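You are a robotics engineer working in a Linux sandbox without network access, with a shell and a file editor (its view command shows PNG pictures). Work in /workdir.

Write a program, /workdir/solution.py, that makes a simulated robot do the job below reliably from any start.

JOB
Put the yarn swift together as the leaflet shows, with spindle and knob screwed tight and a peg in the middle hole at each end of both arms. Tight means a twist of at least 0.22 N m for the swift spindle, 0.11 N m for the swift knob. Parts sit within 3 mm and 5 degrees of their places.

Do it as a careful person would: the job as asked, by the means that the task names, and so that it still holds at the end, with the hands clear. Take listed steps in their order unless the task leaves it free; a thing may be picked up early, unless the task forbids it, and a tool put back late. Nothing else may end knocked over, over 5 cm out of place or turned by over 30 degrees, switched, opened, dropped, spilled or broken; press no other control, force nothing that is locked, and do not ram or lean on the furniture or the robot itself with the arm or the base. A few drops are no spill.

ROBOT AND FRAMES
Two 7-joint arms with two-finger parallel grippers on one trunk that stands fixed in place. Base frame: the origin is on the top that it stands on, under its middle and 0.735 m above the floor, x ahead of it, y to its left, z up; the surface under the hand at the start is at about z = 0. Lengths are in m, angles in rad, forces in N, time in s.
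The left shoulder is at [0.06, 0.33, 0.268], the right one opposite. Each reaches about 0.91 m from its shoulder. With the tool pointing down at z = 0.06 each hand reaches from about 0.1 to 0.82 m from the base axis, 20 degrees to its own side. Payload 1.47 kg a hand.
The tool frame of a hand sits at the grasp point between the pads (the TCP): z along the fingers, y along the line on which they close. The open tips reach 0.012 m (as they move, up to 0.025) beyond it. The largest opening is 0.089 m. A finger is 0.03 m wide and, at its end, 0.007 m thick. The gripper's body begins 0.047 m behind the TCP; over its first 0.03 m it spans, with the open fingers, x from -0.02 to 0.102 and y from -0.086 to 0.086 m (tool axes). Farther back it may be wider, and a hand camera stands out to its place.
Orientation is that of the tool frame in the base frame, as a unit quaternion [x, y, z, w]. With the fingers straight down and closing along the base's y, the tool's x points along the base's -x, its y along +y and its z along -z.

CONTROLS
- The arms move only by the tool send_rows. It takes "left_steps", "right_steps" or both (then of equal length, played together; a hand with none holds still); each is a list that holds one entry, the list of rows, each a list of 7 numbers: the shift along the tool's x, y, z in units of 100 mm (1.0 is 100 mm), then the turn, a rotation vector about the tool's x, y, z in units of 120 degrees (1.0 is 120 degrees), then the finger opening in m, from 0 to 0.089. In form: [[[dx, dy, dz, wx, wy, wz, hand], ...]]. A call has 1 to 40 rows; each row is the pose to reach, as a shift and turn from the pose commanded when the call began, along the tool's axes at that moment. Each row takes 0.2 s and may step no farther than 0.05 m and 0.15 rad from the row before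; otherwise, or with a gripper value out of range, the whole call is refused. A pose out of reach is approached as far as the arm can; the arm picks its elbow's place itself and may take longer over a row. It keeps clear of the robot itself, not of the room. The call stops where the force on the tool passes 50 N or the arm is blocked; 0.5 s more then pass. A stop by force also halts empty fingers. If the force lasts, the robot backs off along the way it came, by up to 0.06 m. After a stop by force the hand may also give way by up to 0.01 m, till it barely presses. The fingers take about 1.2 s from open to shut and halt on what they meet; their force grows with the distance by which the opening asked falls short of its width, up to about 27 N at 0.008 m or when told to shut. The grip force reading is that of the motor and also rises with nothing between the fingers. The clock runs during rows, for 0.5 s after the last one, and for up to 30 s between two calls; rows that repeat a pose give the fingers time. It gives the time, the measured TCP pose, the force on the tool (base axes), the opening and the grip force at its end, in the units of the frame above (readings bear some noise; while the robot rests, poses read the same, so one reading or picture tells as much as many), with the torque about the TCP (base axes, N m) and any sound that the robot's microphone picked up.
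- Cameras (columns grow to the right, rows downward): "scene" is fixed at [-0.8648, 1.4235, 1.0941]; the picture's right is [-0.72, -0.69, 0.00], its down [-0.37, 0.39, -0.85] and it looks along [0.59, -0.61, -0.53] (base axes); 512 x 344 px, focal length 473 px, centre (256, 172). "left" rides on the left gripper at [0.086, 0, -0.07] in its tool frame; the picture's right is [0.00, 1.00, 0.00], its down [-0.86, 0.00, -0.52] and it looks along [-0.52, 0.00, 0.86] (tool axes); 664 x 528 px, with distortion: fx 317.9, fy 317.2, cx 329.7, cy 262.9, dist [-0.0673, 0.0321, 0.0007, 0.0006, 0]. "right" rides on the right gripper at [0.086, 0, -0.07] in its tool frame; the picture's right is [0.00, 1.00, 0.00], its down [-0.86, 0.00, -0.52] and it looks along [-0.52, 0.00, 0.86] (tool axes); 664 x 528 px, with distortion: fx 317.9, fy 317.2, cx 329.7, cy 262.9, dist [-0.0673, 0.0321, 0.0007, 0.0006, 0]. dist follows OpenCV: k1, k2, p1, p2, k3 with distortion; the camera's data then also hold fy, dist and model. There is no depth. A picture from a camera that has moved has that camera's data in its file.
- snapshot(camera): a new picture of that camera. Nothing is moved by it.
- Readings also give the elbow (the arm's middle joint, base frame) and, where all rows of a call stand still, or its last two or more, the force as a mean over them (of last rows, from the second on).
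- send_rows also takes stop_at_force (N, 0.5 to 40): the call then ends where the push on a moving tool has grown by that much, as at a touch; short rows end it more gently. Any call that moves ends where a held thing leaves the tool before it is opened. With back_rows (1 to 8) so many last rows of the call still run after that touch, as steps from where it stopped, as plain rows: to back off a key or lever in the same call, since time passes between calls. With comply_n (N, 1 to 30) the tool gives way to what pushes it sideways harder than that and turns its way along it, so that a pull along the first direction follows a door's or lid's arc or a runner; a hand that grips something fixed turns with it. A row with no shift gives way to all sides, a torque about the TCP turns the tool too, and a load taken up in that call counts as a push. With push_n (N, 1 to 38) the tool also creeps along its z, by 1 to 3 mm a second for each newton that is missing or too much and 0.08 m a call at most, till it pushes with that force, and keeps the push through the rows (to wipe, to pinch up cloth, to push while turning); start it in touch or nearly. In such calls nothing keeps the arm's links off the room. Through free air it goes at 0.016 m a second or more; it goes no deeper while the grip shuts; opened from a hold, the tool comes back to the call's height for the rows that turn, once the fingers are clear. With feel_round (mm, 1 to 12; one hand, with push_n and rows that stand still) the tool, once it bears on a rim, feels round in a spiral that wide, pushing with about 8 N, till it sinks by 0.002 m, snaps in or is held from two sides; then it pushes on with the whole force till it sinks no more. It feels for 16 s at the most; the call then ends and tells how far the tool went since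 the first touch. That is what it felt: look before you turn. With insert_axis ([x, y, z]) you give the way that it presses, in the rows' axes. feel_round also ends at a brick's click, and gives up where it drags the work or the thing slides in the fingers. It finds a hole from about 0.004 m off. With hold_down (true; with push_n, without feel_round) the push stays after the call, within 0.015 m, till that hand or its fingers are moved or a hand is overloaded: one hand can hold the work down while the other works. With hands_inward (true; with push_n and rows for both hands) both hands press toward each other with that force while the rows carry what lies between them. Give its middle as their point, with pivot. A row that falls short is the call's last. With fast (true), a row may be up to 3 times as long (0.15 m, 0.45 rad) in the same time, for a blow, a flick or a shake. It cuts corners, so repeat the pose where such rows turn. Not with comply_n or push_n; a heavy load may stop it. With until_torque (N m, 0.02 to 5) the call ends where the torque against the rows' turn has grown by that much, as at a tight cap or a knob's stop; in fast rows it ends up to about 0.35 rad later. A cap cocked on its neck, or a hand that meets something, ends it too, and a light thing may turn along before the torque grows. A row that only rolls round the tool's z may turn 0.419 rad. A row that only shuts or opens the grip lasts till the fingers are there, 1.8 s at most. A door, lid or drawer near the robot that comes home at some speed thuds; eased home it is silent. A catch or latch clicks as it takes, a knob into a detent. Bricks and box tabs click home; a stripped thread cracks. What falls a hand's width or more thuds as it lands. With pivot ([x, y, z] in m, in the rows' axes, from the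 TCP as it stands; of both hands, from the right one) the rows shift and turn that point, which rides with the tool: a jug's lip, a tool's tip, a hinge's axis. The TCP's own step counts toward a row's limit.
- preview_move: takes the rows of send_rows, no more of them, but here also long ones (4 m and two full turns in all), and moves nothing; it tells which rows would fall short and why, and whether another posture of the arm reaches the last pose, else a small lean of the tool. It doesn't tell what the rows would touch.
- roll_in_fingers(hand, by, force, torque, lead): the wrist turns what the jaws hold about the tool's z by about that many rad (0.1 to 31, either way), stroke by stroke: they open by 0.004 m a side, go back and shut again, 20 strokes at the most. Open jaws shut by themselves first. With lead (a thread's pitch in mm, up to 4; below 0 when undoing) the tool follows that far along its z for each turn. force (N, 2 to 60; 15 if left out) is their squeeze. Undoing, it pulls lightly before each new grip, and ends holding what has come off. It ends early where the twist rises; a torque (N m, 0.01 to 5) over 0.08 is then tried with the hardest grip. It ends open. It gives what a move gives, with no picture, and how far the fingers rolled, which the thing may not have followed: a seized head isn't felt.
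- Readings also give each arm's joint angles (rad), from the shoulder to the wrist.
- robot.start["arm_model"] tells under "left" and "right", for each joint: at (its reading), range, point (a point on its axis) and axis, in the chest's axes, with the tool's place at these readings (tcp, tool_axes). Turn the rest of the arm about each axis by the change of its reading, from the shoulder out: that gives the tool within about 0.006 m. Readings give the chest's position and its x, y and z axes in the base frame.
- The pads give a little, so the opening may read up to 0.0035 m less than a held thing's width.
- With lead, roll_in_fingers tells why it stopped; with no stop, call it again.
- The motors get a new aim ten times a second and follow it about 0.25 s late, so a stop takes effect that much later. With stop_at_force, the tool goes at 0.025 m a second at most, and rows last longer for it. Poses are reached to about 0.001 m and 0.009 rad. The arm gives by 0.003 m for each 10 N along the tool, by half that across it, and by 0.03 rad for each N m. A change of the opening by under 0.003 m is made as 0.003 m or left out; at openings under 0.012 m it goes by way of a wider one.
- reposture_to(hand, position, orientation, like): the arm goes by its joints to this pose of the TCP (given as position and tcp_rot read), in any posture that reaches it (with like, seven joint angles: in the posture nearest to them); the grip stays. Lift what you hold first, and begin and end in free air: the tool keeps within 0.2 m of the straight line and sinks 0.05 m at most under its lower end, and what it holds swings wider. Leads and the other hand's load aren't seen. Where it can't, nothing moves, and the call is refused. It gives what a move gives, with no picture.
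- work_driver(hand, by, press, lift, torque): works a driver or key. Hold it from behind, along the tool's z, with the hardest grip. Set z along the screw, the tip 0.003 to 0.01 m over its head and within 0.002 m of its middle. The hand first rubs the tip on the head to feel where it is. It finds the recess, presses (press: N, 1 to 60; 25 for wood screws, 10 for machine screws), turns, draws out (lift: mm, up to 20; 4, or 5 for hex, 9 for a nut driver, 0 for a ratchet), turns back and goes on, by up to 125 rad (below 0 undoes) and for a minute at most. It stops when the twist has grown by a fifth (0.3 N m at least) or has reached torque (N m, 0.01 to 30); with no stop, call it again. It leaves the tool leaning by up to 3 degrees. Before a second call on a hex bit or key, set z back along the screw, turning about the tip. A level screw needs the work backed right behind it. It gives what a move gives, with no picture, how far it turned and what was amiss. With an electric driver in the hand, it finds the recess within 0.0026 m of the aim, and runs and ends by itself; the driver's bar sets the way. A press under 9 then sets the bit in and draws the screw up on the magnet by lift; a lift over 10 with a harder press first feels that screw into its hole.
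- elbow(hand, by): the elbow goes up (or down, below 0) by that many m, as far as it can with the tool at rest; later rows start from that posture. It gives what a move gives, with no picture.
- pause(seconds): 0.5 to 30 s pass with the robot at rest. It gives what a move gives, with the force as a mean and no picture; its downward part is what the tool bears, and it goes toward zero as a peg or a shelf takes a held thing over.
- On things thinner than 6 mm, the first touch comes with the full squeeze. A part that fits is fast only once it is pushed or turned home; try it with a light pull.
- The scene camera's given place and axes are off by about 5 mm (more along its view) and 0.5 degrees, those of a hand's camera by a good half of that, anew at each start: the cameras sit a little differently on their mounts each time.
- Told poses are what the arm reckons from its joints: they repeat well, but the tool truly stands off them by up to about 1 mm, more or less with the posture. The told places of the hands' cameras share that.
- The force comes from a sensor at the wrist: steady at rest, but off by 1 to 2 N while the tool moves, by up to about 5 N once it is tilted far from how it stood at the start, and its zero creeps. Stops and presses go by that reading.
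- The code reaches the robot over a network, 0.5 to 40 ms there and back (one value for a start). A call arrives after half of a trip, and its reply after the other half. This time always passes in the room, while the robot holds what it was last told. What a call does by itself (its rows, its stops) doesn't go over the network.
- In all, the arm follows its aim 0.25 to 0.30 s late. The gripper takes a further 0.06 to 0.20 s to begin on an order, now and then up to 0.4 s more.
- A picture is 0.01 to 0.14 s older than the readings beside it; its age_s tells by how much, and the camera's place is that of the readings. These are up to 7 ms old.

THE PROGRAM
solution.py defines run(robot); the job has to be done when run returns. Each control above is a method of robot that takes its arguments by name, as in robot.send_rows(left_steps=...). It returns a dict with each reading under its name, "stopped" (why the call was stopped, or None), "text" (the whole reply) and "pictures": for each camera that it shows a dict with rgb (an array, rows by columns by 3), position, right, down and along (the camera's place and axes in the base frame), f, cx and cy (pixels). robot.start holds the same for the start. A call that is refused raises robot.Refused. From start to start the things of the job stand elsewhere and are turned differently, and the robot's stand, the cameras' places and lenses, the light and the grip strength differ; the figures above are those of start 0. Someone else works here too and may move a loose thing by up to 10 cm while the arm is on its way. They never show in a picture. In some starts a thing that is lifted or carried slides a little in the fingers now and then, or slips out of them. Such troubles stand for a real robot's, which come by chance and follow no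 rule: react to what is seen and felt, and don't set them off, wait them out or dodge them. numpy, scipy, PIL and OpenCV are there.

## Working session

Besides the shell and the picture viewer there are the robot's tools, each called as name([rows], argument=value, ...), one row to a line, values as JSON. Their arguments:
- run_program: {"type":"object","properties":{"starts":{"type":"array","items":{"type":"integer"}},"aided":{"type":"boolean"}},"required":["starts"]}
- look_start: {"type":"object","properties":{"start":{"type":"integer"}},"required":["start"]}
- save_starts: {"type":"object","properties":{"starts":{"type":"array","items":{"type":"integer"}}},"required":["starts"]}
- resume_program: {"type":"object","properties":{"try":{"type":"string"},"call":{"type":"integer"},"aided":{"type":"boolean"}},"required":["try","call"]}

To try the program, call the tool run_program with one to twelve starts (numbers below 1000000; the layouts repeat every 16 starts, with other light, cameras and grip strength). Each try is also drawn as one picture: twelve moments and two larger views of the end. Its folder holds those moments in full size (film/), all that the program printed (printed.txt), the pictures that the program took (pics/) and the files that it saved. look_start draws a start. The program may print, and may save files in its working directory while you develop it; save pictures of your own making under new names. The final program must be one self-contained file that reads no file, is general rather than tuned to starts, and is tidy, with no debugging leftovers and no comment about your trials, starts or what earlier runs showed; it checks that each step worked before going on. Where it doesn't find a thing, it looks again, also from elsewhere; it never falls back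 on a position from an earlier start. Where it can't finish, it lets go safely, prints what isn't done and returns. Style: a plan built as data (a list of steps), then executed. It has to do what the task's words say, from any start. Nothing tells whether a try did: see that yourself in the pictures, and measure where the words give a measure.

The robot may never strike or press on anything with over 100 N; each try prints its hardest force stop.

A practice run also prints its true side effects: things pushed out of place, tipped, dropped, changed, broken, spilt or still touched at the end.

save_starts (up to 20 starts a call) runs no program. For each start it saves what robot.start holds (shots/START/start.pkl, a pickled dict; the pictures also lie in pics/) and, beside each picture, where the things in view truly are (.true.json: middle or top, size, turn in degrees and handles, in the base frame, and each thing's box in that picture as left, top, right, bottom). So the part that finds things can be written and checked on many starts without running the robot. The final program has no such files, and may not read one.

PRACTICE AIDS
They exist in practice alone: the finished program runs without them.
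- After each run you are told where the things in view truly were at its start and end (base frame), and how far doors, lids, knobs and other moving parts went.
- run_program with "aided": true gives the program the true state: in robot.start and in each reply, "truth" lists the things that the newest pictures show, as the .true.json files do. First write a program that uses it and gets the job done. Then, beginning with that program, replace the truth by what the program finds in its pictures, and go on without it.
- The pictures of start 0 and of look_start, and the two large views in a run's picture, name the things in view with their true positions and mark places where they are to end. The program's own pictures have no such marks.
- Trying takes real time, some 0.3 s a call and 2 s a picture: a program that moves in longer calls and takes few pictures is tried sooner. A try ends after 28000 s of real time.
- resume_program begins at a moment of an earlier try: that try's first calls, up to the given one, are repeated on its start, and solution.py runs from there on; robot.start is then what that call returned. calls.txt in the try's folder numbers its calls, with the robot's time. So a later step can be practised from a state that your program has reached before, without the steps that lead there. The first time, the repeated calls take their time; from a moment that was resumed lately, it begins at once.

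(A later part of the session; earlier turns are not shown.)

```bash
cd /workdir && cat src/a_geom.py src/d_hand.py
```

```text
"""Put the yarn swift together.

The hand cameras find the parts and measure them by fitting their known outlines to the pictures.
Grasps and paths are checked against a height map of what was seen, and every fit is made by feel.
PLAN, at the end of the file, lists the steps; run() carries them out.  Units: m, rad, N, N m.
"""
import contextlib
import functools
import itertools
import math
from dataclasses import dataclass, replace

import cv2
import numpy as np
from scipy.spatial.transform import Rotation

PI = math.pi
inv = np.linalg.inv
norm = np.linalg.norm


class Setback(Exception):
    """Something did not go as meant; the message tells what was seen or felt."""


# ---------------------------------------------------------------- poses (4 x 4 matrices)

def pose(place=(0, 0, 0), turn=(0, 0, 0)):
    result = np.eye(4)
    result[:3, :3] = cv2.Rodrigues(np.array(turn, float))[0]
    result[:3, 3] = place
    return result


def shift(x=0.0, y=0.0, z=0.0):
    return pose((x, y, z))


def about(x=0.0, y=0.0, z=0.0):
    return pose(turn=(x, y, z))


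def apply(frame, points):
    """Points given in a frame, or in each of a stack of frames, as seen from outside."""
    return np.asarray(points) @ np.swapaxes(frame[..., :3, :3], -1, -2) + frame[..., None, :3, 3]


def placed(frame, place):
    return shift(*(place - frame[:3, 3])) @ frame


def turn_of(frame):
    return Rotation.from_matrix(frame[:3, :3]).as_rotvec()


def apart(a, b):
    """Distance and angle between two poses."""
    return norm(a[:3, 3] - b[:3, 3]), norm(turn_of(inv(a) @ b))


def close(a, b):
    distance, angle = apart(a, b)
    return distance < 0.012 and angle < 0.12


def wrap(angle, period=2 * PI):
    return (angle + period / 2) % period - period / 2


def heading(vector):
    return math.atan2(vector[1], vector[0])


def lean(axis):
    """The shortest turn that takes the vertical to this axis."""
    pivot = np.array([-axis[1], axis[0], 0.0])
    size = norm(pivot)
    return pivot / size * math.atan2(size, axis[2]) if size > 1e-9 else np.array([PI * (axis[2] < 0), 0, 0])


def tilt(frame):
    return norm(lean(frame[:3, 2]))


def levelled(frame, share=1.0):
    """The frame with that share of its tilt taken out."""
    return placed(pose(turn=-share * lean(frame[:3, 2])) @ frame, frame[:3, 3])


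DOWN = about(y=PI)


def tool(yaw, pitch=0.0):
    """The tool pointing down; a negative pitch leans the wrist toward the camera's side."""
    return about(z=yaw) @ about(y=pitch) @ DOWN


def between(start, end, share):
    return shift(*share * (end - start)[:3, 3]) @ start @ about(*share * turn_of(inv(start) @ end))


def line(start, end, step, turn_step=0.13):
    """Poses along the straight way from one pose to another."""
    distance, angle = apart(start, end)
    count = max(1, math.ceil(distance / step), math.ceil(angle / turn_step))
    return [between(start, end, k / count) for k in range(1, count + 1)]


# ---------------------------------------------------------------- the parts

# A paint is two colour directions; going into a thing, the colour grows along one of them.
PAINTS = {
    'red': ((1.0, -1.2, 0.0), (1.0, -1.2, 0.0)),
    'pale': ((0.4, 0.9, -0.6), (0.4, 0.9, -0.6)),
    'white': ((0.0, 0.1, 0.9), (-0.8, 0.0, 0.8)),
    'steel': ((0.0, 0.2, 0.6), (-0.8, 0.0, 0.6)),
    'green': ((-0.9, 0.4, 0.0), (-0.9, 0.4, 0.0)),
    'bore': ((-0.4, -0.4, -0.2), (-0.4, -0.4, -0.2)),
    'crease': ((0.4, 0.3, 0.1), (-0.4, -0.3, -0.1)),
}


def box(xs, ys, zs):
    return np.array(list(itertools.product(xs, ys, zs)), float)


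def surface(sides, spacing):
    """Points all over the faces of a box."""
    points = box(*(np.linspace(*side, math.ceil(abs(side[1] - side[0]) / spacing) + 1) for side in sides))
    return points[((points == points.min(0)) | (points == points.max(0))).any(1)]


def circle(radius, z, x=0.0, count=36):
    angles = np.arange(count) * 2 * PI / count
    return np.column_stack([x + radius * np.cos(angles), radius * np.sin(angles), np.full(count, z)])


def lathe(*profile):
    return np.vstack([circle(radius, z) for radius, z in profile])


@dataclass(frozen=True, eq=False)
class Shape:
    """A part, upright as in the finished swift, with its origin in the middle of the face it sits on."""
    solids: tuple           # convex pieces: (corners, paint)
    bores: tuple = ()       # holes seen from above: (x, z, radius), the middle one first
    width: float = 0.0      # between the fingers
    height: float = 0.0     # of the piece that is gripped
    length: float = 0.0     # of a bar, along x; 0 for a round part
    notch_up: bool = False

    @property
    def corners(self):
        return np.vstack([corners for corners, _ in self.solids])

    def skin(self):
        """Points all over the part."""
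        pieces = []
        for corners, _ in self.solids:
            points = surface(np.column_stack([corners.min(0), corners.max(0)]), 0.012)
            if not self.length:
                points[:, :2] /= (norm(points[:, :2], axis=1, keepdims=True) / corners[:, 0].max()).clip(1)
            pieces.append(points)
        return np.vstack(pieces)


def bar(length, width, height, paint, notch_up, bore, peg_holes=()):
    sides, gap = (-width / 2, width / 2), width / 2 + 0.0004
    whole, notched = ((0, height / 2), (height / 2, height))[::1 if notch_up else -1]
    solids = [box((end * gap, end * length / 2), sides, notched) for end in (-1, 1)]
    solids.append(box((-length / 2, length / 2), sides, whole))
    bores = [(0.0, height / 2 if notch_up else height, bore)]
    bores += [(end * x, height, 0.00515) for end in (-1, 1) for x in peg_holes]
    return Shape(tuple((solid, paint) for solid in solids), tuple(bores), width, height, length, notch_up)


PEG_HOLES = (0.109, 0.145, 0.181)
LOWER_FOOT = bar(0.24, 0.032, 0.022, 'red', True, 0.0035)
UPPER_FOOT = bar(0.24, 0.032, 0.022, 'red', False, 0.0043)
LOWER_ARM = bar(0.4, 0.028, 0.018, 'pale', True, 0.0043, PEG_HOLES)
UPPER_ARM = bar(0.4, 0.028, 0.018, 'pale', False, 0.0043, PEG_HOLES)
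ARMS = (LOWER_ARM, UPPER_ARM)
RING = Shape(((lathe((0.0144, 0), (0.015, 0.0006), (0.015, 0.0074), (0.0144, 0.008)), 'white'),),
             ((0.0, 0.007, 0.0043),), 0.03, 0.008)
KNOB = Shape(((lathe((0.0135, 0), (0.0161, 0.0005), (0.0161, 0.02), (0.007, 0.0232), (0, 0.024)), 'red'),),
             (), 0.032, 0.024)
SPINDLE = Shape(((lathe((0.0157, 0), (0.017, 0.0013), (0.017, 0.0231), (0.0157, 0.0244)), 'red'),
                 (lathe((0.0022, -0.0165), (0.0032, -0.0155), (0.0032, 0)), 'steel'),
                 (lathe((0.0034, 0.0244), (0.0034, 0.068), (0.0024, 0.069)), 'steel')), (), 0.034, 0.0244)
PEG = Shape(((lathe((0.008, 0), (0.008, 0.079)), 'red'),
             (lathe((0.0094, 0), (0.0094, 0.009), (0.008, 0.013)), 'red'),
             (lathe((0.008, 0.0737), (0.0099, 0.079), (0.0099, 0.0833), (0.0089, 0.085)), 'red'),
             (lathe((0.0034, -0.016), (0.0049, -0.0145), (0.0049, 0)), 'red')), (), 0.016, 0.085)
BOARD_TOP, RACK_TOP, LEAFLET_TOP = 0.009, 0.027, 0.275
BOARD = Shape(((box((-0.46, 0.46), (-0.15, 0.15), (0, BOARD_TOP)), 'green'),), (), 0.3, BOARD_TOP, 0.92)
RACK = Shape(((box((-0.09, 0.09), (-0.017, 0.017), (0, 0.018)), 'pale'),), (), 0.034, 0.018, 0.18)
RACK_HOLES = (-0.072, -0.024, 0.024, 0.072)
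BLOCK = Shape(((box((-0.018, 0.018), (-0.018, 0.018), (0, 0.018)), 'pale'),), ((0.0, 0.018, 0.0045),),
              0.036, 0.018, 0.036)


@dataclass(eq=False)
class Part:
    name: str
    shape: Shape
    pose: np.ndarray = None     # None while it is not known
    base: 'Part' = None         # what it is mounted on; None while it is loose
    astray: bool = False        # whether pose is in doubt

    @property
    def middle(self):
        return apply(self.pose, [(0, 0, self.shape.height / 2)])[0]

    @property
    def lies(self):
        return self.pose[2, 2] < 0.6

    def at(self, frame):
        return replace(self, pose=frame)

    def skin(self):
        return apply(self.pose, self.shape.skin)

    def gap(self, points, axes=3):
        """How far the nearest of the points lies from the box round the part; with 2 axes, as seen from above."""
        local, corners = apply(inv(self.pose), points), self.shape.corners
        return norm((local - local.clip(corners.min(0), corners.max(0)))[:, :axes], axis=1).min()
# ---------------------------------------------------------------- room to move

GRIPPER_BOXES = [((-0.02, 0.102), (-0.05, 0.05), (-0.077, -0.047)), ((-0.04, 0.11), (-0.06, 0.06), (-0.12, -0.077)),
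                 ((-0.06, -0.04), (-0.025, 0.025), (-0.125, -0.077)), ((-0.05, 0.05), (-0.06, 0.06), (-0.3, -0.12))]
FULL_OPENING = 0.089


@functools.lru_cache
def gripper_points(opening):
    return np.vstack([surface(sides, 0.008) for sides in finger_boxes(opening)]
                     + [surface(sides, 0.017) for sides in GRIPPER_BOXES])


def off_base(points):
    """The level way to points from the axis of the nearer arm's base."""
    return (points - np.where(points[..., 1:2] > 0, SHOULDERS['left'], SHOULDERS['right']))[..., :2]


def drawn_back(frame, distance):
    """A tool pose moved out to that distance from the nearer arm's base; a leaning tool goes out backward."""
    offset = off_base(frame[:3, 3])
    way = 0.2 * offset / norm(offset) - frame[:2, 2] * (frame[:2, 2] @ offset < 0)
    return shift(*way / norm(way) * max(distance - norm(offset), 0)) @ frame


class Terrain:
    """The heights of all that stands on the table, each thing widened by a margin."""
    ORIGIN, SIZE = np.array([-0.4, -1.1]), np.array([700, 1100])

    def __init__(self, scene, margin, *without, extra=()):
        self.scene = scene
        heights = height_map([*scene.solids(*without), *STANDS, *extra], self.ORIGIN, self.SIZE[::-1])
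        self.heights = cv2.dilate(heights, disc(2 * margin))

    def clearance(self, points):
        """The least height of the points over what is under them."""
        if self.scene.board is None:
            return points[..., 2].min(-1) - LEAFLET_TOP
        cells = ((points[..., :2] - self.ORIGIN) / CELL).round().astype(int).clip(0, self.SIZE - 1)
        floor = np.maximum(self.scene.ground(points), self.scene.leaflet(points))
        return (points[..., 2] - np.maximum(floor, self.heights[cells[..., 1], cells[..., 0]])).min(-1)


# ---------------------------------------------------------------- a hand

TWIST_RANGE = (-2 * PI + 0.25, -0.25)   # of the tool's yaw against the arm's azimuth
ELBOW_UP = [-1.4, -0.25, 0.0, 2.0, 0.0, 1.4, 0.0]   # the joints of a parked arm
GIVE = np.array([0.00015, 0.00015, 0.0003])     # how the arm yields along the tool's axes, per N
RADII = np.array([0, 0.6, 1.1, 1.6, 1.0, 0.4, 1.4, 2.0, 2.6, 2.0, 1.3, 0.6]) / 1000    # of the circles that seek a hole
PRELOAD = 0.0015    # how far the hand aims below a rim while it circles
SEATED = 0.0018     # a part that stops less than this above its rest is in
NEARLY = 0.0036     # and so is one that stops less than this above it, if a few circles bring it no lower


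class Hand:
    """One arm with its gripper and camera.  aim is the commanded pose, tcp the measured one."""

    def __init__(self, robot, side):
        self.robot, self.side, self.shoulder = robot, side, SHOULDERS[side]
        self.outward = 1 if side == 'left' else -1
        self.mount = np.zeros(6)
        self.load = self.grip = self.source = None  # the part held, its pose in the tool's frame, and where it lay
        self.read(robot.start)
        self.aim, self.opening = self.tcp, FULL_OPENING

    def read(self, reply):
        def reading(name):
            return np.array(reply[f'{self.side}_{name}'])
        self.tcp = pose(reading('position'), Rotation.from_quat(reading('tcp_rot')).as_rotvec())
        self.force, self.torque, self.width = reading('wrist_force'), reading('ft_torque'), float(reading('width'))
        joints = reading('joint angles')
        self.twist, self.skewed = self.outward * joints[6] - PI, abs(joints[2]) > 0.8

    def look(self):
        reply = self.robot.snapshot(camera=self.side)
        return View(reply['pictures'][self.side], self.mount, self.tcp, self.width)

    # Poses round the shoulder: radius, azimuth, height, twist, and the tool's lean about two level axes.

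    def polar(self, frame, twist=-PI):
        offset = frame[:3, 3] - self.shoulder
        azimuth = heading(offset)
        turned = about(z=-azimuth) @ frame @ DOWN
        leaning = lean(turned[:3, 2])
        yaw = heading((pose(turn=-leaning) @ turned)[:3, 0])
        return np.array([norm(offset[:2]), azimuth, frame[2, 3], twist + wrap(yaw - twist), *leaning[:2]])

    def unpolar(self, radius, azimuth, height, twist, lean_x=0.0, lean_y=0.0):
        return (shift(*self.shoulder[:2], height) @ about(z=azimuth) @ shift(radius)
                @ about(lean_x, lean_y) @ tool(twist))

    def arc(self, start, end):
        change = end - start
        length = norm([change[0], change[1] * max(start[0], end[0]), change[2]])
        turn = (norm(change[4:]) + abs(change[1] + change[3])
                + abs(change[1]) * max(norm(start[4:]), norm(end[4:])))
        count = math.ceil(max(length / 0.04, turn / 0.13) - 1e-6)
        return [self.unpolar(*(start + change * k / count)) for k in range(1, count + 1)]

    def strain(self, frame):
        """A guess at how awkward a pose is for the arm; infinite where it is plainly out of reach."""
        points = apply(frame, [(0, -0.03, -0.09), (0, 0.03, -0.09), (0, 0, -0.3)])     # the palm's sides, the wrist
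        room = (norm(off_base(points), axis=1) - (0.128, 0.128, 0.178)).min()
        stretch, twist = norm(points[2] - self.shoulder), self.polar(frame)[3]
        if room < 0 or stretch > 0.725 or not TWIST_RANGE[0] < twist < TWIST_RANGE[1]:
            return math.inf
        return max(0.07 - room, 0) * 10 + max(stretch - 0.6, 0) * 8 + 0.02 * (twist + PI) ** 2

    def body(self, sag=0.0):
        """Points of the gripper and its load, which may sag that far to either side, in the tool's frame."""
        if self.load is None:
            return gripper_points(self.opening)
        return np.vstack([gripper_points(round(self.width, 3))]
                         + [self.load.at(about(y=angle) @ self.grip).skin() for angle in {-sag, sag}])

    def solids(self):
        return [apply(self.tcp, box(*sides)) for sides in GRIPPER_BOXES + finger_boxes(self.width)]

    def ways(self, start, end, terrain, keep_out):
        """Ways between two polar poses, as (height, stops), that do their turning that far from the arms' bases."""
        body = self.body(sag=0.1)
        first, last = (self.polar(drawn_back(self.unpolar(*each), keep_out), each[3]) for each in (start, end))
        swept = np.eye(6)[3] * (last[1] - first[1])
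        for detour in ([], [np.r_[first[:3], last[3:]] + swept], [np.r_[last[:3], first[3:]] - swept],
                       [np.r_[0.36, (first[1:] + last[1:]) / 2]]):
            if all(TWIST_RANGE[0] < each[3] < TWIST_RANGE[1] for each in detour):
                stops = np.array([*np.linspace(start, first, 4), *detour, *np.linspace(last, end, 4)])
                stops[:, 2] = 0
                needs = [0.018 - terrain.clearance(apply(np.array([self.unpolar(*a)] + self.arc(a, b)), body)).min()
                         for a, b in zip(stops, stops[1:])]
                stops[:, 2] = np.max([needs[:1] + needs, needs + needs[-1:],
                                      [start[2]] * 4 + [min(start[2], end[2])] * len(detour) + [end[2]] * 4], axis=0)
                yield max(needs) + 0.02 * len(detour), [start, *stops, end]

    def route(self, goal, terrain):
        """Poses to the goal, if there is a way: straight up, across as low as the terrain allows, and straight down."""
        start, end = self.polar(self.aim, self.twist), self.polar(goal)
        far = norm((self.aim - goal)[:2, 3]) > 0.05 or norm(end[3:] - start[3:]) > 0.5
        for keep_out in (0.27 * far, 0):
            ways = itertools.islice(self.ways(start, end, terrain, keep_out), None if far else 1)
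            height, stops = min(ways, key=lambda way: way[0])
            if height < 0.4:
                return [each for a, b in zip(stops, stops[1:]) for each in self.arc(a, b)] + [goal]
        return []

    def rows(self, poses):
        rows, last = [], np.zeros(3)
        for step in inv(self.aim) @ np.array(poses):
            turn = turn_of(step)
            last = min((turn * (1 + laps * 2 * PI / max(norm(turn), 1e-9)) for laps in (0, -1, 1, -2)),
                       key=lambda each: norm(each - last))
            rows.append([*map(float, step[:3, 3] / 0.1), *map(float, last / (2 * PI / 3)), float(self.opening)])
        return {self.side + '_steps': [rows]}

    def reaches(self, poses):
        """Whether the arm can follow the poses; of a long way, the middle is thinned out."""
        if len(poses) > 40:
            poses = poses[:10] + poses[10:-20:math.ceil(len(poses) / 10) - 3] + poses[-20:]
        try:
            return self.robot.preview_move(**self.rows(poses))['text'].startswith('every row is in reach')
        except self.robot.Refused:
            return False

    def send(self, poses, **options):
        """One call through the poses.  Returns whether it was stopped."""
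        try:
            reply = self.robot.send_rows(**self.rows(poses), **options)
        except self.robot.Refused as refusal:
            raise Setback(f'a move of the {self.side} hand was refused: {refusal}') from None
        self.read(reply)
        (distance, angle), (miss, turn_miss) = apart(self.aim, poses[-1]), apart(poses[-1], self.tcp)
        lost = reply['stopped'] or miss > 0.005 or turn_miss > 0.05
        trust = 1.0 if lost else min(1.0, 10 * distance + angle)
        self.aim = between(poses[-1], self.tcp, trust)
        if self.load is not None:
            self.load.pose = self.tcp @ self.grip
            if self.width < self.load.shape.width - 0.007:
                part, self.load = self.load, None
                part.astray = True
                raise Setback(f'the {part.name} slipped out of the {self.side} hand')
        return bool(reply['stopped'])

    def play(self, poses):
        """Go through the poses in free air and come to rest."""
        poses = poses + poses[-1:] * 2
        for k in range(0, len(poses), 22):
            chunk = poses[k:k + 22]
            if self.send(chunk) or apart(self.tcp, chunk[-1])[0] > 0.012 or apart(self.tcp, chunk[-1])[1] > 0.1:
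                raise Setback(f'the {self.side} hand was held up on its way')

    def straighten(self):
        """Bring the elbow of the parked arm back up."""
        place, turn = self.aim[:3, 3].tolist(), Rotation.from_matrix(self.aim[:3, :3]).as_quat().tolist()
        with contextlib.suppress(self.robot.Refused):
            self.read(self.robot.reposture_to(hand=self.side, position=place, orientation=turn, like=ELBOW_UP))
        self.aim = self.tcp

    def glide(self, goal, step=0.03):
        self.play(line(self.aim, goal, step))

    def drag(self, goal):
        """Slide something over the table.  The arm then lags behind its aim, so that is put farther and farther."""
        for _ in range(3):
            self.play(line(self.aim, goal @ inv(self.tcp) @ self.aim, 0.002, 0.02))

    def rise(self, by, step=0.02):
        """Go straight up.  From close by a base, the arm only backs out along the fingers, and in long strides."""
        if norm(off_base(self.aim[:3, 3])) < 0.14:
            self.glide(self.aim @ shift(z=-0.095), 0.05)
        else:
            self.glide(shift(z=by) @ self.aim, step)

    def lower(self, height, force, step):
        """Go straight down to that height, or till the force grows by that much.  Returns whether it touched."""
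        goal = shift(z=height - self.aim[2, 3]) @ self.aim
        poses = line(self.aim, goal, step)
        for k in range(0, len(poses), 40):
            if self.send(poses[k:k + 40], stop_at_force=force):
                self.aim = shift(z=self.tcp[2, 3] - height) @ goal
                return True
        return False

    def descend(self, goal, what):
        """Go over the goal and straight down to it, round something; a touch at the very end is no matter."""
        self.glide(shift(z=self.aim[2, 3] - goal[2, 3]) @ goal)
        if self.lower(goal[2, 3], 5, 0.004):
            if self.tcp[2, 3] > goal[2, 3] + 0.003:
                raise Setback(f'the fingers met something on their way down to {what}')
            self.glide(shift(z=0.002) @ self.aim)

    def circle(self, centre, first, last):
        """Go once round a pose, on a level spiral from the first radius to the last."""
        shares = np.linspace(0, 1, 7 + round(2500 * (first + last)))
        places = (first + shares * (last - first)) * np.exp(2j * PI * shares)
        self.send([shift(place.real, place.imag) @ centre for place in (*places, places[-1])])

    def sink(self, floor, free_force):
        """Go down till the load rests, circling where it catches.  Returns whether it rests on the floor."""
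        caught = math.inf
        while (rests := self.lower(floor - 0.009, 3, 0.001)) and self.tcp[2, 3] > floor + SEATED:
            if self.tcp[2, 3] < caught - 0.0012:
                caught, centre = self.tcp[2, 3], shift(z=-PRELOAD) @ self.aim
                laps = zip(RADII[:4] if caught < floor + NEARLY else RADII, RADII[1:])
            for first, last in laps:
                self.circle(centre, first, last)
                if self.force[2] - free_force[2] < 1.2:
                    break
            else:
                self.ease(free_force)
                return caught < floor + NEARLY
            self.ease(free_force)
        self.ease(free_force)
        return rests

    def roll(self, angle, step, **options):
        """Turn about the tool's axis, clockwise from above.  Returns whether it was stopped."""
        count = min(math.ceil(abs(angle) / step), 40)
        return self.send([self.aim @ about(z=angle * k / count) for k in range(1, count + 1)], **options)

    def set_opening(self, opening):
        if opening != self.opening:
            self.opening = opening
            self.send([self.aim])

    def ease(self, free_force):
        """Give way till the force reads as it did in free air."""
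        axes = self.tcp[:3, :3]
        self.send([shift(*axes @ (GIVE * ((self.force - free_force) @ axes))) @ self.aim] * 2)
        self.aim = self.tcp
```

```bash
cd /workdir && cat src/b_see.py src/c_find.py
```

```text
# ---------------------------------------------------------------- pictures

SHOULDERS = {'left': np.array([0.06, 0.33, 0.268]), 'right': np.array([0.06, -0.33, 0.268])}
# The robot's own pieces on the table, as convex solids: the arms' bases and the mast between them.
STANDS = [*(lathe((radius, 0), (radius, top)) + shoulder * (1, 1, 0)
            for shoulder in SHOULDERS.values() for radius, top in ((0.062, 0.012), (0.049, 0.5))),
          lathe((0.047, 0), (0.04, 0.06)), box((-0.13, 0.07), (-0.025, 0.025), (0.09, 0.105)),
          lathe((0.018, 0.1), (0.018, 0.5)) - (0.007, 0, 0)]


def finger_reach(opening):
    """How far the finger tips stand beyond the TCP."""
    return float(np.interp(opening, (0.03, 0.04, 0.05, 0.07, 0.089), (0.025, 0.024, 0.0229, 0.0186, 0.0121)))


def finger_boxes(opening):
    """The fingers and their links in the tool's frame, as (xs, ys, zs)."""
    inner, tip = opening / 2, finger_reach(opening)
    pieces = ((0.015, 0.007, 0.0, 0.02), (0.015, 0.013, 0.018, 0.04), (0.018, 0.024, 0.036, 0.06),
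              (0.018, 0.045, 0.055, 0.085))
    return [((-wide, wide), (side * inner, side * (inner + thick)), (tip - end, tip - start))
            for side in (-1, 1) for wide, thick, start, end in pieces]


class View:
    """A picture of a hand camera.  mount is that camera's correction: a shift and a turn in its own axes."""

    def __init__(self, picture, mount, tcp, opening):
        self.image = cv2.GaussianBlur(picture['rgb'].astype(np.float32), (0, 0), 0.7)
        axes = np.column_stack([picture['right'], picture['down'], picture['along']])
        self.told = pose(picture['position'], Rotation.from_matrix(axes).as_rotvec())
        self.focal = np.array([picture['f'], picture.get('fy', picture['f'])])
        self.centre = np.array([picture['cx'], picture['cy']])
        self.distortion = picture.get('dist', (0, 0, 0, 0, 0))
        self.mount, self.tcp, self.opening = mount, tcp, opening
        self.refresh()

    def refresh(self):
        """Take up the present correction, and mask what the gripper hides."""
        self.camera = self.told @ pose(self.mount[:3], self.mount[3:])
        self.free = np.ones(self.image.shape[:2], np.uint8)
        for piece in finger_boxes(self.opening):
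            self.paint(self.free, apply(self.tcp, box(*piece)), 0)
        self.free[-50:] = 0
        self.free = cv2.erode(self.free, np.ones((5, 5), np.uint8), borderValue=0)

    def paint(self, image, corners, value):
        if self.depth(corners).min() > 0.005:
            cv2.fillConvexPoly(image, cv2.convexHull(self.project(corners).round().astype(np.int32)), value)

    def depth(self, points):
        return (points - self.camera[:3, 3]) @ self.camera[:3, 2]

    def rays(self, points):
        local = (points - self.camera[:3, 3]) @ self.camera[:3, :3]
        return local[..., :2] / np.maximum(local[..., 2:], 0.005)

    def project(self, points):
        k1, k2, p1, p2, k3 = self.distortion
        x, y = np.moveaxis(self.rays(points), -1, 0)
        r = np.minimum(x * x + y * y, 2.5)
        gain = 1 + r * (k1 + r * (k2 + r * k3))
        bent = [x * gain + 2 * p1 * x * y + p2 * (r + 2 * x * x), y * gain + 2 * p2 * x * y + p1 * (r + 2 * y * y)]
        return np.stack(bent, -1) * self.focal + self.centre

    def sample(self, image, pixels):
        """Values of an image at a 2-d array of pixel places; 0 outside it."""
        return cv2.remap(image, pixels.clip(-9, 9999).astype(np.float32), None, cv2.INTER_LINEAR)

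    def shows(self, pixels):
        return self.sample(self.free, pixels) > 0


# ---------------------------------------------------------------- fitting outlines

FLAT = (0.01, 0.01, 0.0003, 0.002, 0.002, 0.2)      # how far a pose may be off: x, y, z and turns about them
LEANING = (0.01, 0.01, 0.004, 0.3, 0.3, 0.2)
LEVEL = (0.005, 0.005, 1e-6, 1e-6, 1e-6, 0.05)
ROCKING = (0.002, 0.002, 0.0003, 0.01, 0.03, 0.02)
IN_PLACE = (0.003, 0.003, 0.0003, 0.04, 0.04, 0.04)
BETWEEN_FINGERS = (0.003, 0.003, 0.0005, 0.005, 0.005, 0.03)
IN_FINGERS = (0.002, 0.001, 0.0005, 0.01, 0.05, 0.01)    # along and about the tool's axes
SLIDING = (0.006, 0.001, 0.004, 0.02, 0.2, 0.02)
MOUNT_SLACK = (0.003, 0.003, 0.005, 0.006, 0.006, 0.006)
PICTURE_DRIFT = 1.0                                 # pixels


class Silhouette:
    """The outline of a convex solid in a view."""

    def __init__(self, view, corners, paint):
        rays = view.rays(corners)
        order = cv2.convexHull((rays * 1000).astype(np.float32), returnPoints=False).ravel()
        sides = np.roll(rays[order], -1, 0) - rays[order]
        self.corners, self.paint, self.top = corners[order], paint, corners[:, 2].max()
        self.depths = np.maximum(view.depth(self.corners), 0.005)
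        self.lengths = norm(sides, axis=1) + 1e-12
        self.normals = np.column_stack([sides[:, 1], -sides[:, 0]]) / self.lengths[:, None]
        self.offsets = (rays[order] * self.normals).sum(1)

    def points(self, spacing):
        """Points of the solid, evenly spread along the outline, and its outward normals there."""
        ends = np.concatenate([[0], np.cumsum(np.minimum(self.lengths, 3))])
        along = np.arange(spacing / 2, ends[-1], spacing)
        side = np.searchsorted(ends, along) - 1
        following = (side + 1) % len(self.corners)
        share = (along - ends[side]) / np.diff(ends)[side]
        near, far = (1 - share) / self.depths[side], share / self.depths[following]
        share = (far / (near + far))[:, None]
        return self.corners[side] * (1 - share) + self.corners[following] * share, self.normals[side]

    def covers(self, rays):
        return (rays @ self.normals.T - self.offsets).max(1) < 0


def silhouettes(view, part):
    return [Silhouette(view, apply(part.pose, corners), paint) for corners, paint in part.shape.solids]


BORDER, CREASE, FAINT = 0, -1, -2       # labels of outline points; k > 0 is the rim of the kth bore


def outline(view, part, own, foreign):
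    """Where a part should show edges: points, outward normals, paints and labels."""
    shape, pixel, to_part = part.shape, 1 / view.focal[0], inv(part.pose)
    facing = np.sign(apply(to_part, [view.camera[:3, 3]])[0, 2])
    pieces = []
    for solid, (corners, paint) in zip(own, shape.solids):
        covers = [each for each in own if each is not solid] + foreign
        pieces.append((solid, 4 * pixel, FAINT if paint == 'steel' else BORDER, covers, None))
        if paint != 'steel' and shape is not BOARD:
            rim = corners if shape.length else corners[norm(corners[:, :2], axis=1) > 0.88 * corners[:, 0].max()]
            face = rim[facing * rim[:, 2] > (facing * rim[:, 2]).max() - 0.0015]
            pieces.append((Silhouette(view, apply(part.pose, face), 'crease'), 4 * pixel,
                           CREASE if shape.length else FAINT, covers, solid))
    for label, (x, z, radius) in enumerate(shape.bores, 1):
        rim = Silhouette(view, apply(part.pose, circle(radius, z, x)), 'bore')
        pieces.append((rim, rim.lengths.sum() / 16, label, foreign, None))
    found = []
    for piece, spacing, label, covers, within in pieces:
        points, normals = piece.points(spacing)
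        if len(points):
            keep = view.shows(view.project(points)[None])[0] & (view.depth(points) > 0.02)
            rays, out = view.rays(points), 1.5 * pixel * normals
            for cover in covers:
                if cover.paint == piece.paint:      # no edge shows there, or it may be the other part's
                    keep &= ~(cover.covers(rays + out) | cover.covers(rays - 2 * out) & (cover not in own))
                keep &= ~((cover.covers(rays + out) | cover.covers(rays - out)) & (cover.top > points[:, 2] + 0.001))
            if within is not None:
                keep &= within.covers(rays + 2 * out)
            if shape.length and shape is not BOARD:     # a bar's lower edges are lost in its shadow
                keep &= np.abs(apply(to_part, points)[:, 2] - shape.height * (facing < 0)) > 0.001
            count = keep.sum()
            found.append((points[keep], normals[keep], np.tile(PAINTS[piece.paint], (count, 1, 1)),
                          np.full(count, label), np.full(count, piece.paint in ('bore', 'crease'))))
    return [np.concatenate(column) for column in zip(*found)]


def find_edges(view, pixels, normals, paints, by_brightness, reach):
    """Offset and strength of the likeliest edge along each normal, within reach pixels."""
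    steps = np.arange(-reach - 2, reach + 2.01, 0.5)
    lines = pixels[:, None] + steps[None, :, None] * normals[:, None]
    across = (normals[:, ::-1] * (-1, 1))[:, None]
    colour = sum(view.sample(view.image, lines + k * across) for k in (-1.2, 0, 1.2)) / 3
    slope = np.einsum('nsc,npc->nsp', colour[:, :-2] - colour[:, 2:], paints).max(2)
    free = view.shows(lines)
    peak = free[:, :-2] & free[:, 2:] & (slope >= np.roll(slope, 1, 1)) & (slope > np.roll(slope, -1, 1))
    peak[:, [0, -1]] = False
    index, steps = np.arange(1, len(steps) - 1), steps[1:-1]
    inner, outer = (colour[:, (index + k).clip(0, len(index) + 1)] + 4 for k in (-3, 3))
    light_in, light_out = inner.sum(2, keepdims=True), outer.sum(2, keepdims=True)
    change = norm(inner / light_in - outer / light_out, axis=2) + 0.08 * np.abs(np.log(light_in / light_out))[..., 0]
    score = np.where(by_brightness[:, None], slope, change * np.sqrt((slope / 12).clip(0, 1)))
    best = (score * peak * np.exp(-0.6 * (steps / reach) ** 2)).argmax(1).clip(1, len(steps) - 2)
    rows = np.arange(len(best))
    before, at, after = (slope[rows, best + k] for k in (-1, 0, 1))
    offset = steps[best] + (0.25 * (before - after) / np.minimum(before - 2 * at + after, -1e-6)).clip(-0.3, 0.3)
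    return offset, at * peak[rows, best]


@dataclass
class Fit:
    parts: list         # at their fitted poses
    marks: np.ndarray   # per outline point: view, part, label, whether on an edge, whether red just inside

    def share(self, view=None, part=None, label=None):
        """The share of the chosen outline points that lie on an edge."""
        marks = self.marks[(self.marks[:, 2] != FAINT) | (self.marks[:, 3] > 0)]
        for column, wanted in enumerate((view, part, label)):
            if wanted is not None:
                marks = marks[marks[:, column] == wanted]
        return marks[:, 3].sum() / max(len(marks), 12)

    @property
    def quality(self):
        """From 0 to 1: how well the first part fits, by its edges, its middle hole and its colour."""
        shape, own = self.parts[0].shape, self.marks[(self.marks[:, 1] == 0) & (self.marks[:, 2] == BORDER)]
        edges = (self.share(part=0) + max((self.share(view, 0) for view in set(own[:, 0])), default=0)) / 2
        red = own[:, 4].sum() / max(len(own), 1)
        plausible = red > 0.3 if shape.solids[0][1] == 'red' else red < 0.6
        return (0.6 * edges + 0.4 * self.share(part=0, label=1) if shape.bores else edges) * (1 if plausible else 0.5)

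    @property
    def pose(self):
        return self.parts[0].pose


def fit(parts, views, slack, frame=None, swing=0.0, reach=8, others=(), mount=None):
    """Move the parts as one body, about the frame's origin and axes, till their outlines lie on the views' edges.

    The swift's arms may also swing singly about the frame's z.  Others only hide things.  A given mount is fitted too.
    The unknowns are: the body's pose, the swings, a small drift of each picture, and the mount.
    """
    frame = parts[0].pose if frame is None else frame
    local = [inv(frame) @ part.pose for part in parts]
    swings = [max(swing * (part.shape in ARMS), 1e-7) for part in parts]
    drifts = [PICTURE_DRIFT if len(views) > 1 else 1e-3] * 2 * len(views)
    slack = np.concatenate([slack, swings, drifts, MOUNT_SLACK if mount is not None else []])
    state = np.concatenate([np.zeros(6 + len(swings) + len(drifts)), mount if mount is not None else []])
    drift = state[6 + len(swings):][:len(drifts)].reshape(-1, 2)
    hiding = [[solid for other in others for solid in silhouettes(view, other)] for view in views]

    def moved():
        body = frame @ pose(state[:3], state[3:6])
        return body, [part.at(body @ about(z=state[6 + k]) @ local[k]) for k, part in enumerate(parts)]

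    marks = np.zeros((0, 5), int)
    for span in [r for r in (20, 14, 11, 8, 6, 4) if r <= reach] + [3, 2, 2]:
        body, now = moved()
        rows, edges, labels, reds = [], [], [], []
        for v, view in enumerate(views):
            solids = [silhouettes(view, part) for part in now]
            for k, part in enumerate(now):
                foreign = hiding[v] + [solid for j, group in enumerate(solids) if j != k for solid in group]
                edge = outline(view, part, solids[k], foreign)
                if not edge or len(edge[0]) < 3:
                    continue
                points, normals, paints, label, by_brightness = edge
                pixels = view.project(points)
                pull = ((view.project(points + 1e-5 * np.eye(3)[:, None]) - pixels) * normals).sum(2).T / 1e-5
                twist = np.cross(points - body[:3, 3], pull) @ body[:3, :3]
                row = [pull @ frame[:3, :3], twist, twist[:, 2:] * (np.arange(len(parts)) == k),
                       np.kron(np.arange(len(views)) == v, normals)]
                if mount is not None:
                    axes = view.camera[:3, :3]
                    row += [-pull @ axes, -np.cross(points - view.camera[:3, 3], pull) @ axes]
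                rows.append(np.hstack(row))
                edges.append(find_edges(view, pixels + drift[v], normals, paints, by_brightness, span))
                labels += [(v, k, each) for each in label]
                inside = view.sample(view.image, (pixels + drift[v] - 2.5 * normals)[None])[0] + 3
                reds += list(inside[:, 0] > 1.35 * inside[:, 1])
        if not rows:
            break
        rows, (offset, strength) = np.vstack(rows), np.hstack(edges)
        step = np.zeros(len(state))
        for round_ in range(6):
            scale = max(0.6, span / (1 + round_) / 1.5)
            miss = (offset - rows @ step) / scale
            weight = ((strength - 2) / 8).clip(0, 1) / (1 + miss ** 2) ** 2 / (2 * scale) ** 2
            step = np.linalg.solve(rows.T @ (rows * weight[:, None]) + np.diag(slack ** -2.0),
                                   rows.T @ (weight * offset) - state / slack ** 2)
        state += step
        marks = np.column_stack([labels, (np.abs(offset - rows @ step) < 1.3) & (strength > 4), reds])
        if mount is not None:
            mount[:] = state[-6:]
            for view in views:
                view.refresh()
    return Fit(moved()[1], marks)
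# ---------------------------------------------------------------- finding things

CELL = 0.002    # of the maps
UPRIGHT, LYING = np.eye(4), about(y=PI / 2)
SPINDLE_DIP = 0.28      # the spindle lies on its collar alone, or also on its tip
RESTS = {SPINDLE: [LYING], PEG: [UPRIGHT, LYING], KNOB: [UPRIGHT, LYING]}
SURE = 0.72     # a fit of this quality leaves no doubt that it is the part
PERCHES = (0.0814, 0.031, RACK_TOP)     # where else a part may land: on the swift's arms, on its feet, on the rack


def disc(diameter):
    cells = int(diameter / CELL) | 1
    return cv2.getStructuringElement(cv2.MORPH_ELLIPSE, (cells, cells))


def spread(views, points):
    """What the views show at a grid of points, as maps of how red, green, white and hole-like it is there."""
    total, weights = np.zeros((4, *points.shape[:2]), np.float32), np.full(points.shape[:2], 1e-3, np.float32)
    for view in views:
        clear = view.free.copy()
        for solid in STANDS:
            view.paint(clear, np.minimum(solid, (1, 1, 0.105)), 0)
        pixels, depth = view.project(points), view.depth(points)
        weight = (view.sample(clear, pixels) * (depth > 0.03) / (depth ** 2 + 0.01)).astype(np.float32)
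        if weight.any():
            red, green, blue = np.log(np.moveaxis(view.sample(view.image, pixels), -1, 0) + 3)
            total += weight * np.stack([((red - green - 0.22) / 0.15).clip(0, 1) * (blue - green > -0.85),
                                        ((green - red - 0.02) / 0.08).clip(0, 1) * (green > blue),
                                        cv2.morphologyEx(blue, cv2.MORPH_TOPHAT, disc(0.042)).clip(0, 0.5) * 2,
                                        cv2.morphologyEx(green, cv2.MORPH_BLACKHAT, disc(0.016)).clip(0, 0.7) / 0.7])
            weights += weight
    maps = dict(zip(('red', 'green', 'white', 'bore'), total / weights))
    return dict(maps, steel=maps['white'])


def grid(low, high):
    """Points at height 0; rows go along y and columns along x."""
    x, y = np.meshgrid(np.arange(low[0], high[0], CELL), np.arange(low[1], high[1], CELL))
    return np.stack([x, y, np.zeros_like(x)], -1)


def fill(image, corners, origin, value):
    """Draw the plan of a convex solid into a map whose first cell lies at origin."""
    cells = ((corners[:, :2] - origin) / CELL * 16).round().astype(np.int32)
    cv2.fillConvexPoly(image, cv2.convexHull(cells), value, shift=4)


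def height_map(solids, origin, size):
    heights = np.zeros(size, np.float32)
    for solid in sorted(solids, key=lambda solid: solid[:, 2].max()):
        fill(heights, solid, origin, solid[:, 2].max())
    return heights


def templates(shape, frame):
    """Kernels, by kind of map, that answer to the shape lying so, with its middle over the origin."""
    half = math.ceil(np.abs(apply(frame, shape.corners)[:, :2]).max() / CELL) + 6
    masks, whole = {}, np.zeros((2 * half + 1,) * 2, np.uint8)
    for corners, paint in shape.solids:
        for mask in (masks.setdefault(paint, np.zeros_like(whole)), whole):
            fill(mask, apply(frame, corners), -half * CELL, 1)
    margins = {paint: cv2.dilate(mask, disc(0.018)) * (1 - whole) for paint, mask in masks.items()}
    if shape.bores and frame[2, 2] > 0.9:
        masks['bore'] = np.zeros_like(whole)
        for x, z, radius in shape.bores:
            fill(masks['bore'], apply(frame, circle(radius - 0.0015, z, x)), -half * CELL, 1)
        margins['bore'] = whole * (1 - cv2.dilate(masks['bore'], disc(0.008)))
    return {paint: (mask / mask.sum() - 0.8 * margins[paint] / margins[paint].sum()).astype(np.float32)
            for paint, mask in masks.items() if paint != 'pale'}


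def squared(part, dip=SPINDLE_DIP):
    """The nearest pose in which the part stands or lies squarely on the table, the board or a perch."""
    up = part.pose[2, :3]
    if part.shape.length or abs(up[2]) > 0.7:
        rest = np.sign(up) * (np.abs(up) == np.abs(up).max())
    else:
        rest = up * (1, 1, 0) + (0, 0, -dip * (part.shape is SPINDLE and up[2] < -dip / 2))
    frame = pose(part.middle, -lean(part.pose[:3, :3] @ rest)) @ shift(*-part.middle) @ part.pose
    if part.shape is PEG and rest[2] > 0.5:
        return shift(z=RACK_TOP - frame[2, 3]) @ frame
    levels = (0, BOARD_TOP) + PERCHES * bool(apply(part.pose, part.shape.corners)[:, 2].min() > 0.018)
    return shift(z=min(levels - apply(frame, part.shape.corners)[:, 2].min(), key=abs)) @ frame


def tips(angle, count):
    """Turns that tip a thing over by the angle, in so many directions."""
    return [about(angle * math.cos(way), angle * math.sin(way)) for way in np.linspace(0, 2 * PI, count, endpoint=False)]


def measure(part, views, others=(), reach=8):
    """The best fit of a loose part near its pose; it is taken to lean only where that fits clearly better."""
    def attempt(frame, slack, span):
        guess = part.at(frame)
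        return fit([guess], views, slack, shift(*guess.middle), reach=span, others=others)

    on_end = part.shape is PEG and not part.lies
    in_rack = on_end and any(other.shape is RACK and other.gap([part.pose[:3, 3]], 2) == 0 for other in others)
    leaning = FLAT if on_end and not in_rack else LEANING
    free, retries = attempt(part.pose, leaning, reach), []
    if 0.2 < free.quality < 0.8 and part.shape.length:
        retries = [squared(free.parts[0]) @ shift(x) for x in (-0.016, -0.008, 0.008, 0.016)]
    elif 0.2 < free.quality < 0.88 and part.shape in (RING, KNOB):
        turns = tips(0.55, 6)
        if part.shape is KNOB and free.quality > 0.35 and views[0].depth(part.middle) < 0.3:
            turns += tips(PI / 2, 12)       # from farther off, it looks alike from all sides
        retries = [pose(free.parts[0].middle) @ turn @ shift(z=-part.shape.height / 2) for turn in turns]
    elif free.quality < 0.7 and in_rack:    # caught in its hole, a peg leans and stands higher
        retries = [levelled(part.pose) @ turn @ shift(z=0.025 * tilt(turn)) for turn in tips(0.15, 12) + tips(0.35, 12)]
    free = max([free] + [attempt(frame, leaning, 6) for frame in retries], key=lambda each: each.quality)
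    square = attempt(squared(free.parts[0]), FLAT, 6)
    return square if square.quality > free.quality - (0.02 if part.shape.length else 0.08) else free


class Scene:
    """What is known of the table: the board and the things on and around it."""

    def __init__(self, parts, board=None):
        self.parts = {part.name: part for part in parts}
        self.board = board

    def known(self, *without):
        return [part for part in self.parts.values()
                if part.pose is not None and part.name not in [other.name for other in without]]

    def solids(self, *without):
        return [apply(part.pose, corners) for part in self.known(*without) for corners, _ in part.shape.solids]

    def off_board(self, points):
        """How far points lie outside the board's edge; below 0 on the board."""
        local = apply(inv(self.board.pose), points)
        return (np.abs(local[..., :2]) - (BOARD.length / 2, BOARD.width / 2)).max(-1)

    def ground(self, points):
        return BOARD_TOP * (self.off_board(points) < 0)

    def leaflet(self, points):
        """The height to keep above for the leaflet, which leans back from the board's far edge."""
        local = apply(inv(self.board.pose), points)
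        beyond = local[..., 1] - BOARD.width / 2 - 0.012
        return (beyond * 1.4).clip(0, LEAFLET_TOP) * (np.abs(local[..., 0]) < 0.36)

    def find_board(self, views):
        """The board's x runs along it to the right, and its y away from the robot."""
        points = grid((-0.2, -0.9), (0.8, 0.9)) + (0, 0, BOARD_TOP)
        green = cv2.morphologyEx((spread(views, points)['green'] > 0.5).astype(np.uint8), cv2.MORPH_OPEN, disc(0.02))
        _, patches, sizes, _ = cv2.connectedComponentsWithStats(cv2.dilate(green, disc(0.07)))
        cells = points[(patches == sizes[1:, cv2.CC_STAT_AREA].argmax() + 1) & (green > 0)] if green.any() else []
        if len(cells) * CELL ** 2 < 0.3 * BOARD.length * BOARD.width:
            raise Setback('the green board is not in the pictures')
        middle, size, angle = cv2.minAreaRect(cells[:, :2].astype(np.float32))
        yaw = wrap(math.radians(angle) + PI / 2 * (size[0] < size[1]) + PI / 2, PI) - PI / 2
        guess = Part('board', BOARD, pose((*middle, 0), (0, 0, yaw)))
        self.board = fit([guess], views, FLAT, reach=14, others=self.known()).parts[0]

    def candidates(self, part, rest, views, around, radius, perch=0.0):
        """Poses, best first, at which the maps look like the part resting so, on the ground or on a perch."""
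        area = apply(self.board.pose, box((-0.68, 0.68), (-0.45, 0.3), (0,)))[:, :2]
        low, high = area.min(0), area.max(0)
        if around is not None:
            margin = radius + part.shape.length / 2 + 0.05
            low, high = np.maximum(low, around[:2] - margin), np.minimum(high, around[:2] + margin)
        if (high - low).min() < 0.05:
            return []
        points, frame = grid(low, high), rest @ shift(z=-part.shape.height / 2)
        frame = shift(z=-apply(frame, part.shape.corners)[:, 2].min()) @ frame
        floor, upright = np.maximum(self.ground(points), perch), rest[2, 2] > 0.9
        feature = part.shape.bores[-1][1] if part.shape.bores else 0.93 * part.shape.height
        level = apply(frame, [(0, 0, feature if upright else part.shape.height / 2)])[0, 2]
        layers = [spread(views, points + (floor + level * share)[..., None] * (0, 0, 1))
                  for share in ((1.0, 0.7, 0.4) if part.shape is PEG and upright else (1.0,))]
        heights = height_map(self.solids(part), low, floor.shape)
        clear = (heights < perch + 0.002) & (self.leaflet(points) <= 0.02)
        extent = norm(apply(frame, part.shape.corners)[:, :2], axis=1).max()
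        if part.shape.length:
            yaws = np.arange(0, PI, 0.006 / extent)
        else:
            yaws = [0.0] if abs(rest[2, 2]) > 0.9 else np.arange(0, 2 * PI, 0.008 / extent)
        best, which = np.full(floor.shape, -9.0, np.float32), np.zeros(floor.shape)
        maps = {paint: clear * np.min([layer[paint] for layer in layers], 0) for paint in layers[0]}
        for yaw in yaws:
            score = sum(cv2.filter2D(maps[paint], -1, kernel, borderType=cv2.BORDER_CONSTANT)
                        for paint, kernel in templates(part.shape, about(z=yaw) @ frame).items())
            which[score > best] = yaw
            best = np.maximum(best, score)
        peaks = (best == cv2.dilate(best, disc(0.03))) & (best > 0.2) & clear
        if perch:
            peaks &= cv2.dilate(np.uint8(np.abs(heights - perch) < 0.002), disc(0.07)) > 0
        if around is not None:
            peaks &= norm(points[..., :2] - around[:2], axis=2) < radius
        order = np.argsort(2 * self.off_board(points[peaks]).clip(0) - best[peaks])[:8]
        return [pose(point + (0, 0, z), (0, 0, yaw)) @ frame
                for point, z, yaw in zip(points[peaks][order], floor[peaks][order], which[peaks][order])]

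    def guesses(self, part, views, around, radius, perch):
        rack = self.parts['rack']
        if part.shape is PEG and rack.pose is not None and not perch:
            yield from (rack.pose @ shift(x, 0, RACK.height) for x in RACK_HOLES)
        for rest in RESTS.get(part.shape, [UPRIGHT]):
            yield from self.candidates(part, rest, views, around, radius, perch)

    def search(self, part, views, around=None, radius=0.2):
        """The best fit of the part in the views, however it rests; None if it is not there."""
        others, best = self.known(part), None
        for perch in (0.0, *PERCHES):
            for frame in self.guesses(part, views, around, radius, perch):
                guess = part.at(squared(part.at(frame)))
                near = sorted((view for view in views if view.shows(view.project(guess.middle)[None, None]).all()),
                              key=lambda view: norm(view.camera[:3, 3] - guess.middle))[:3]
                found = measure(guess, near, others, 6)
                if found.quality > max(0.8 if perch else 0.55, best.quality if best else 0) and all(
                        other.gap([found.parts[0].middle]) > 0 for other in others):
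                    best = found
                    if best.quality > 0.88:
                        break
            if best and best.quality > SURE:
                break
        return best
```

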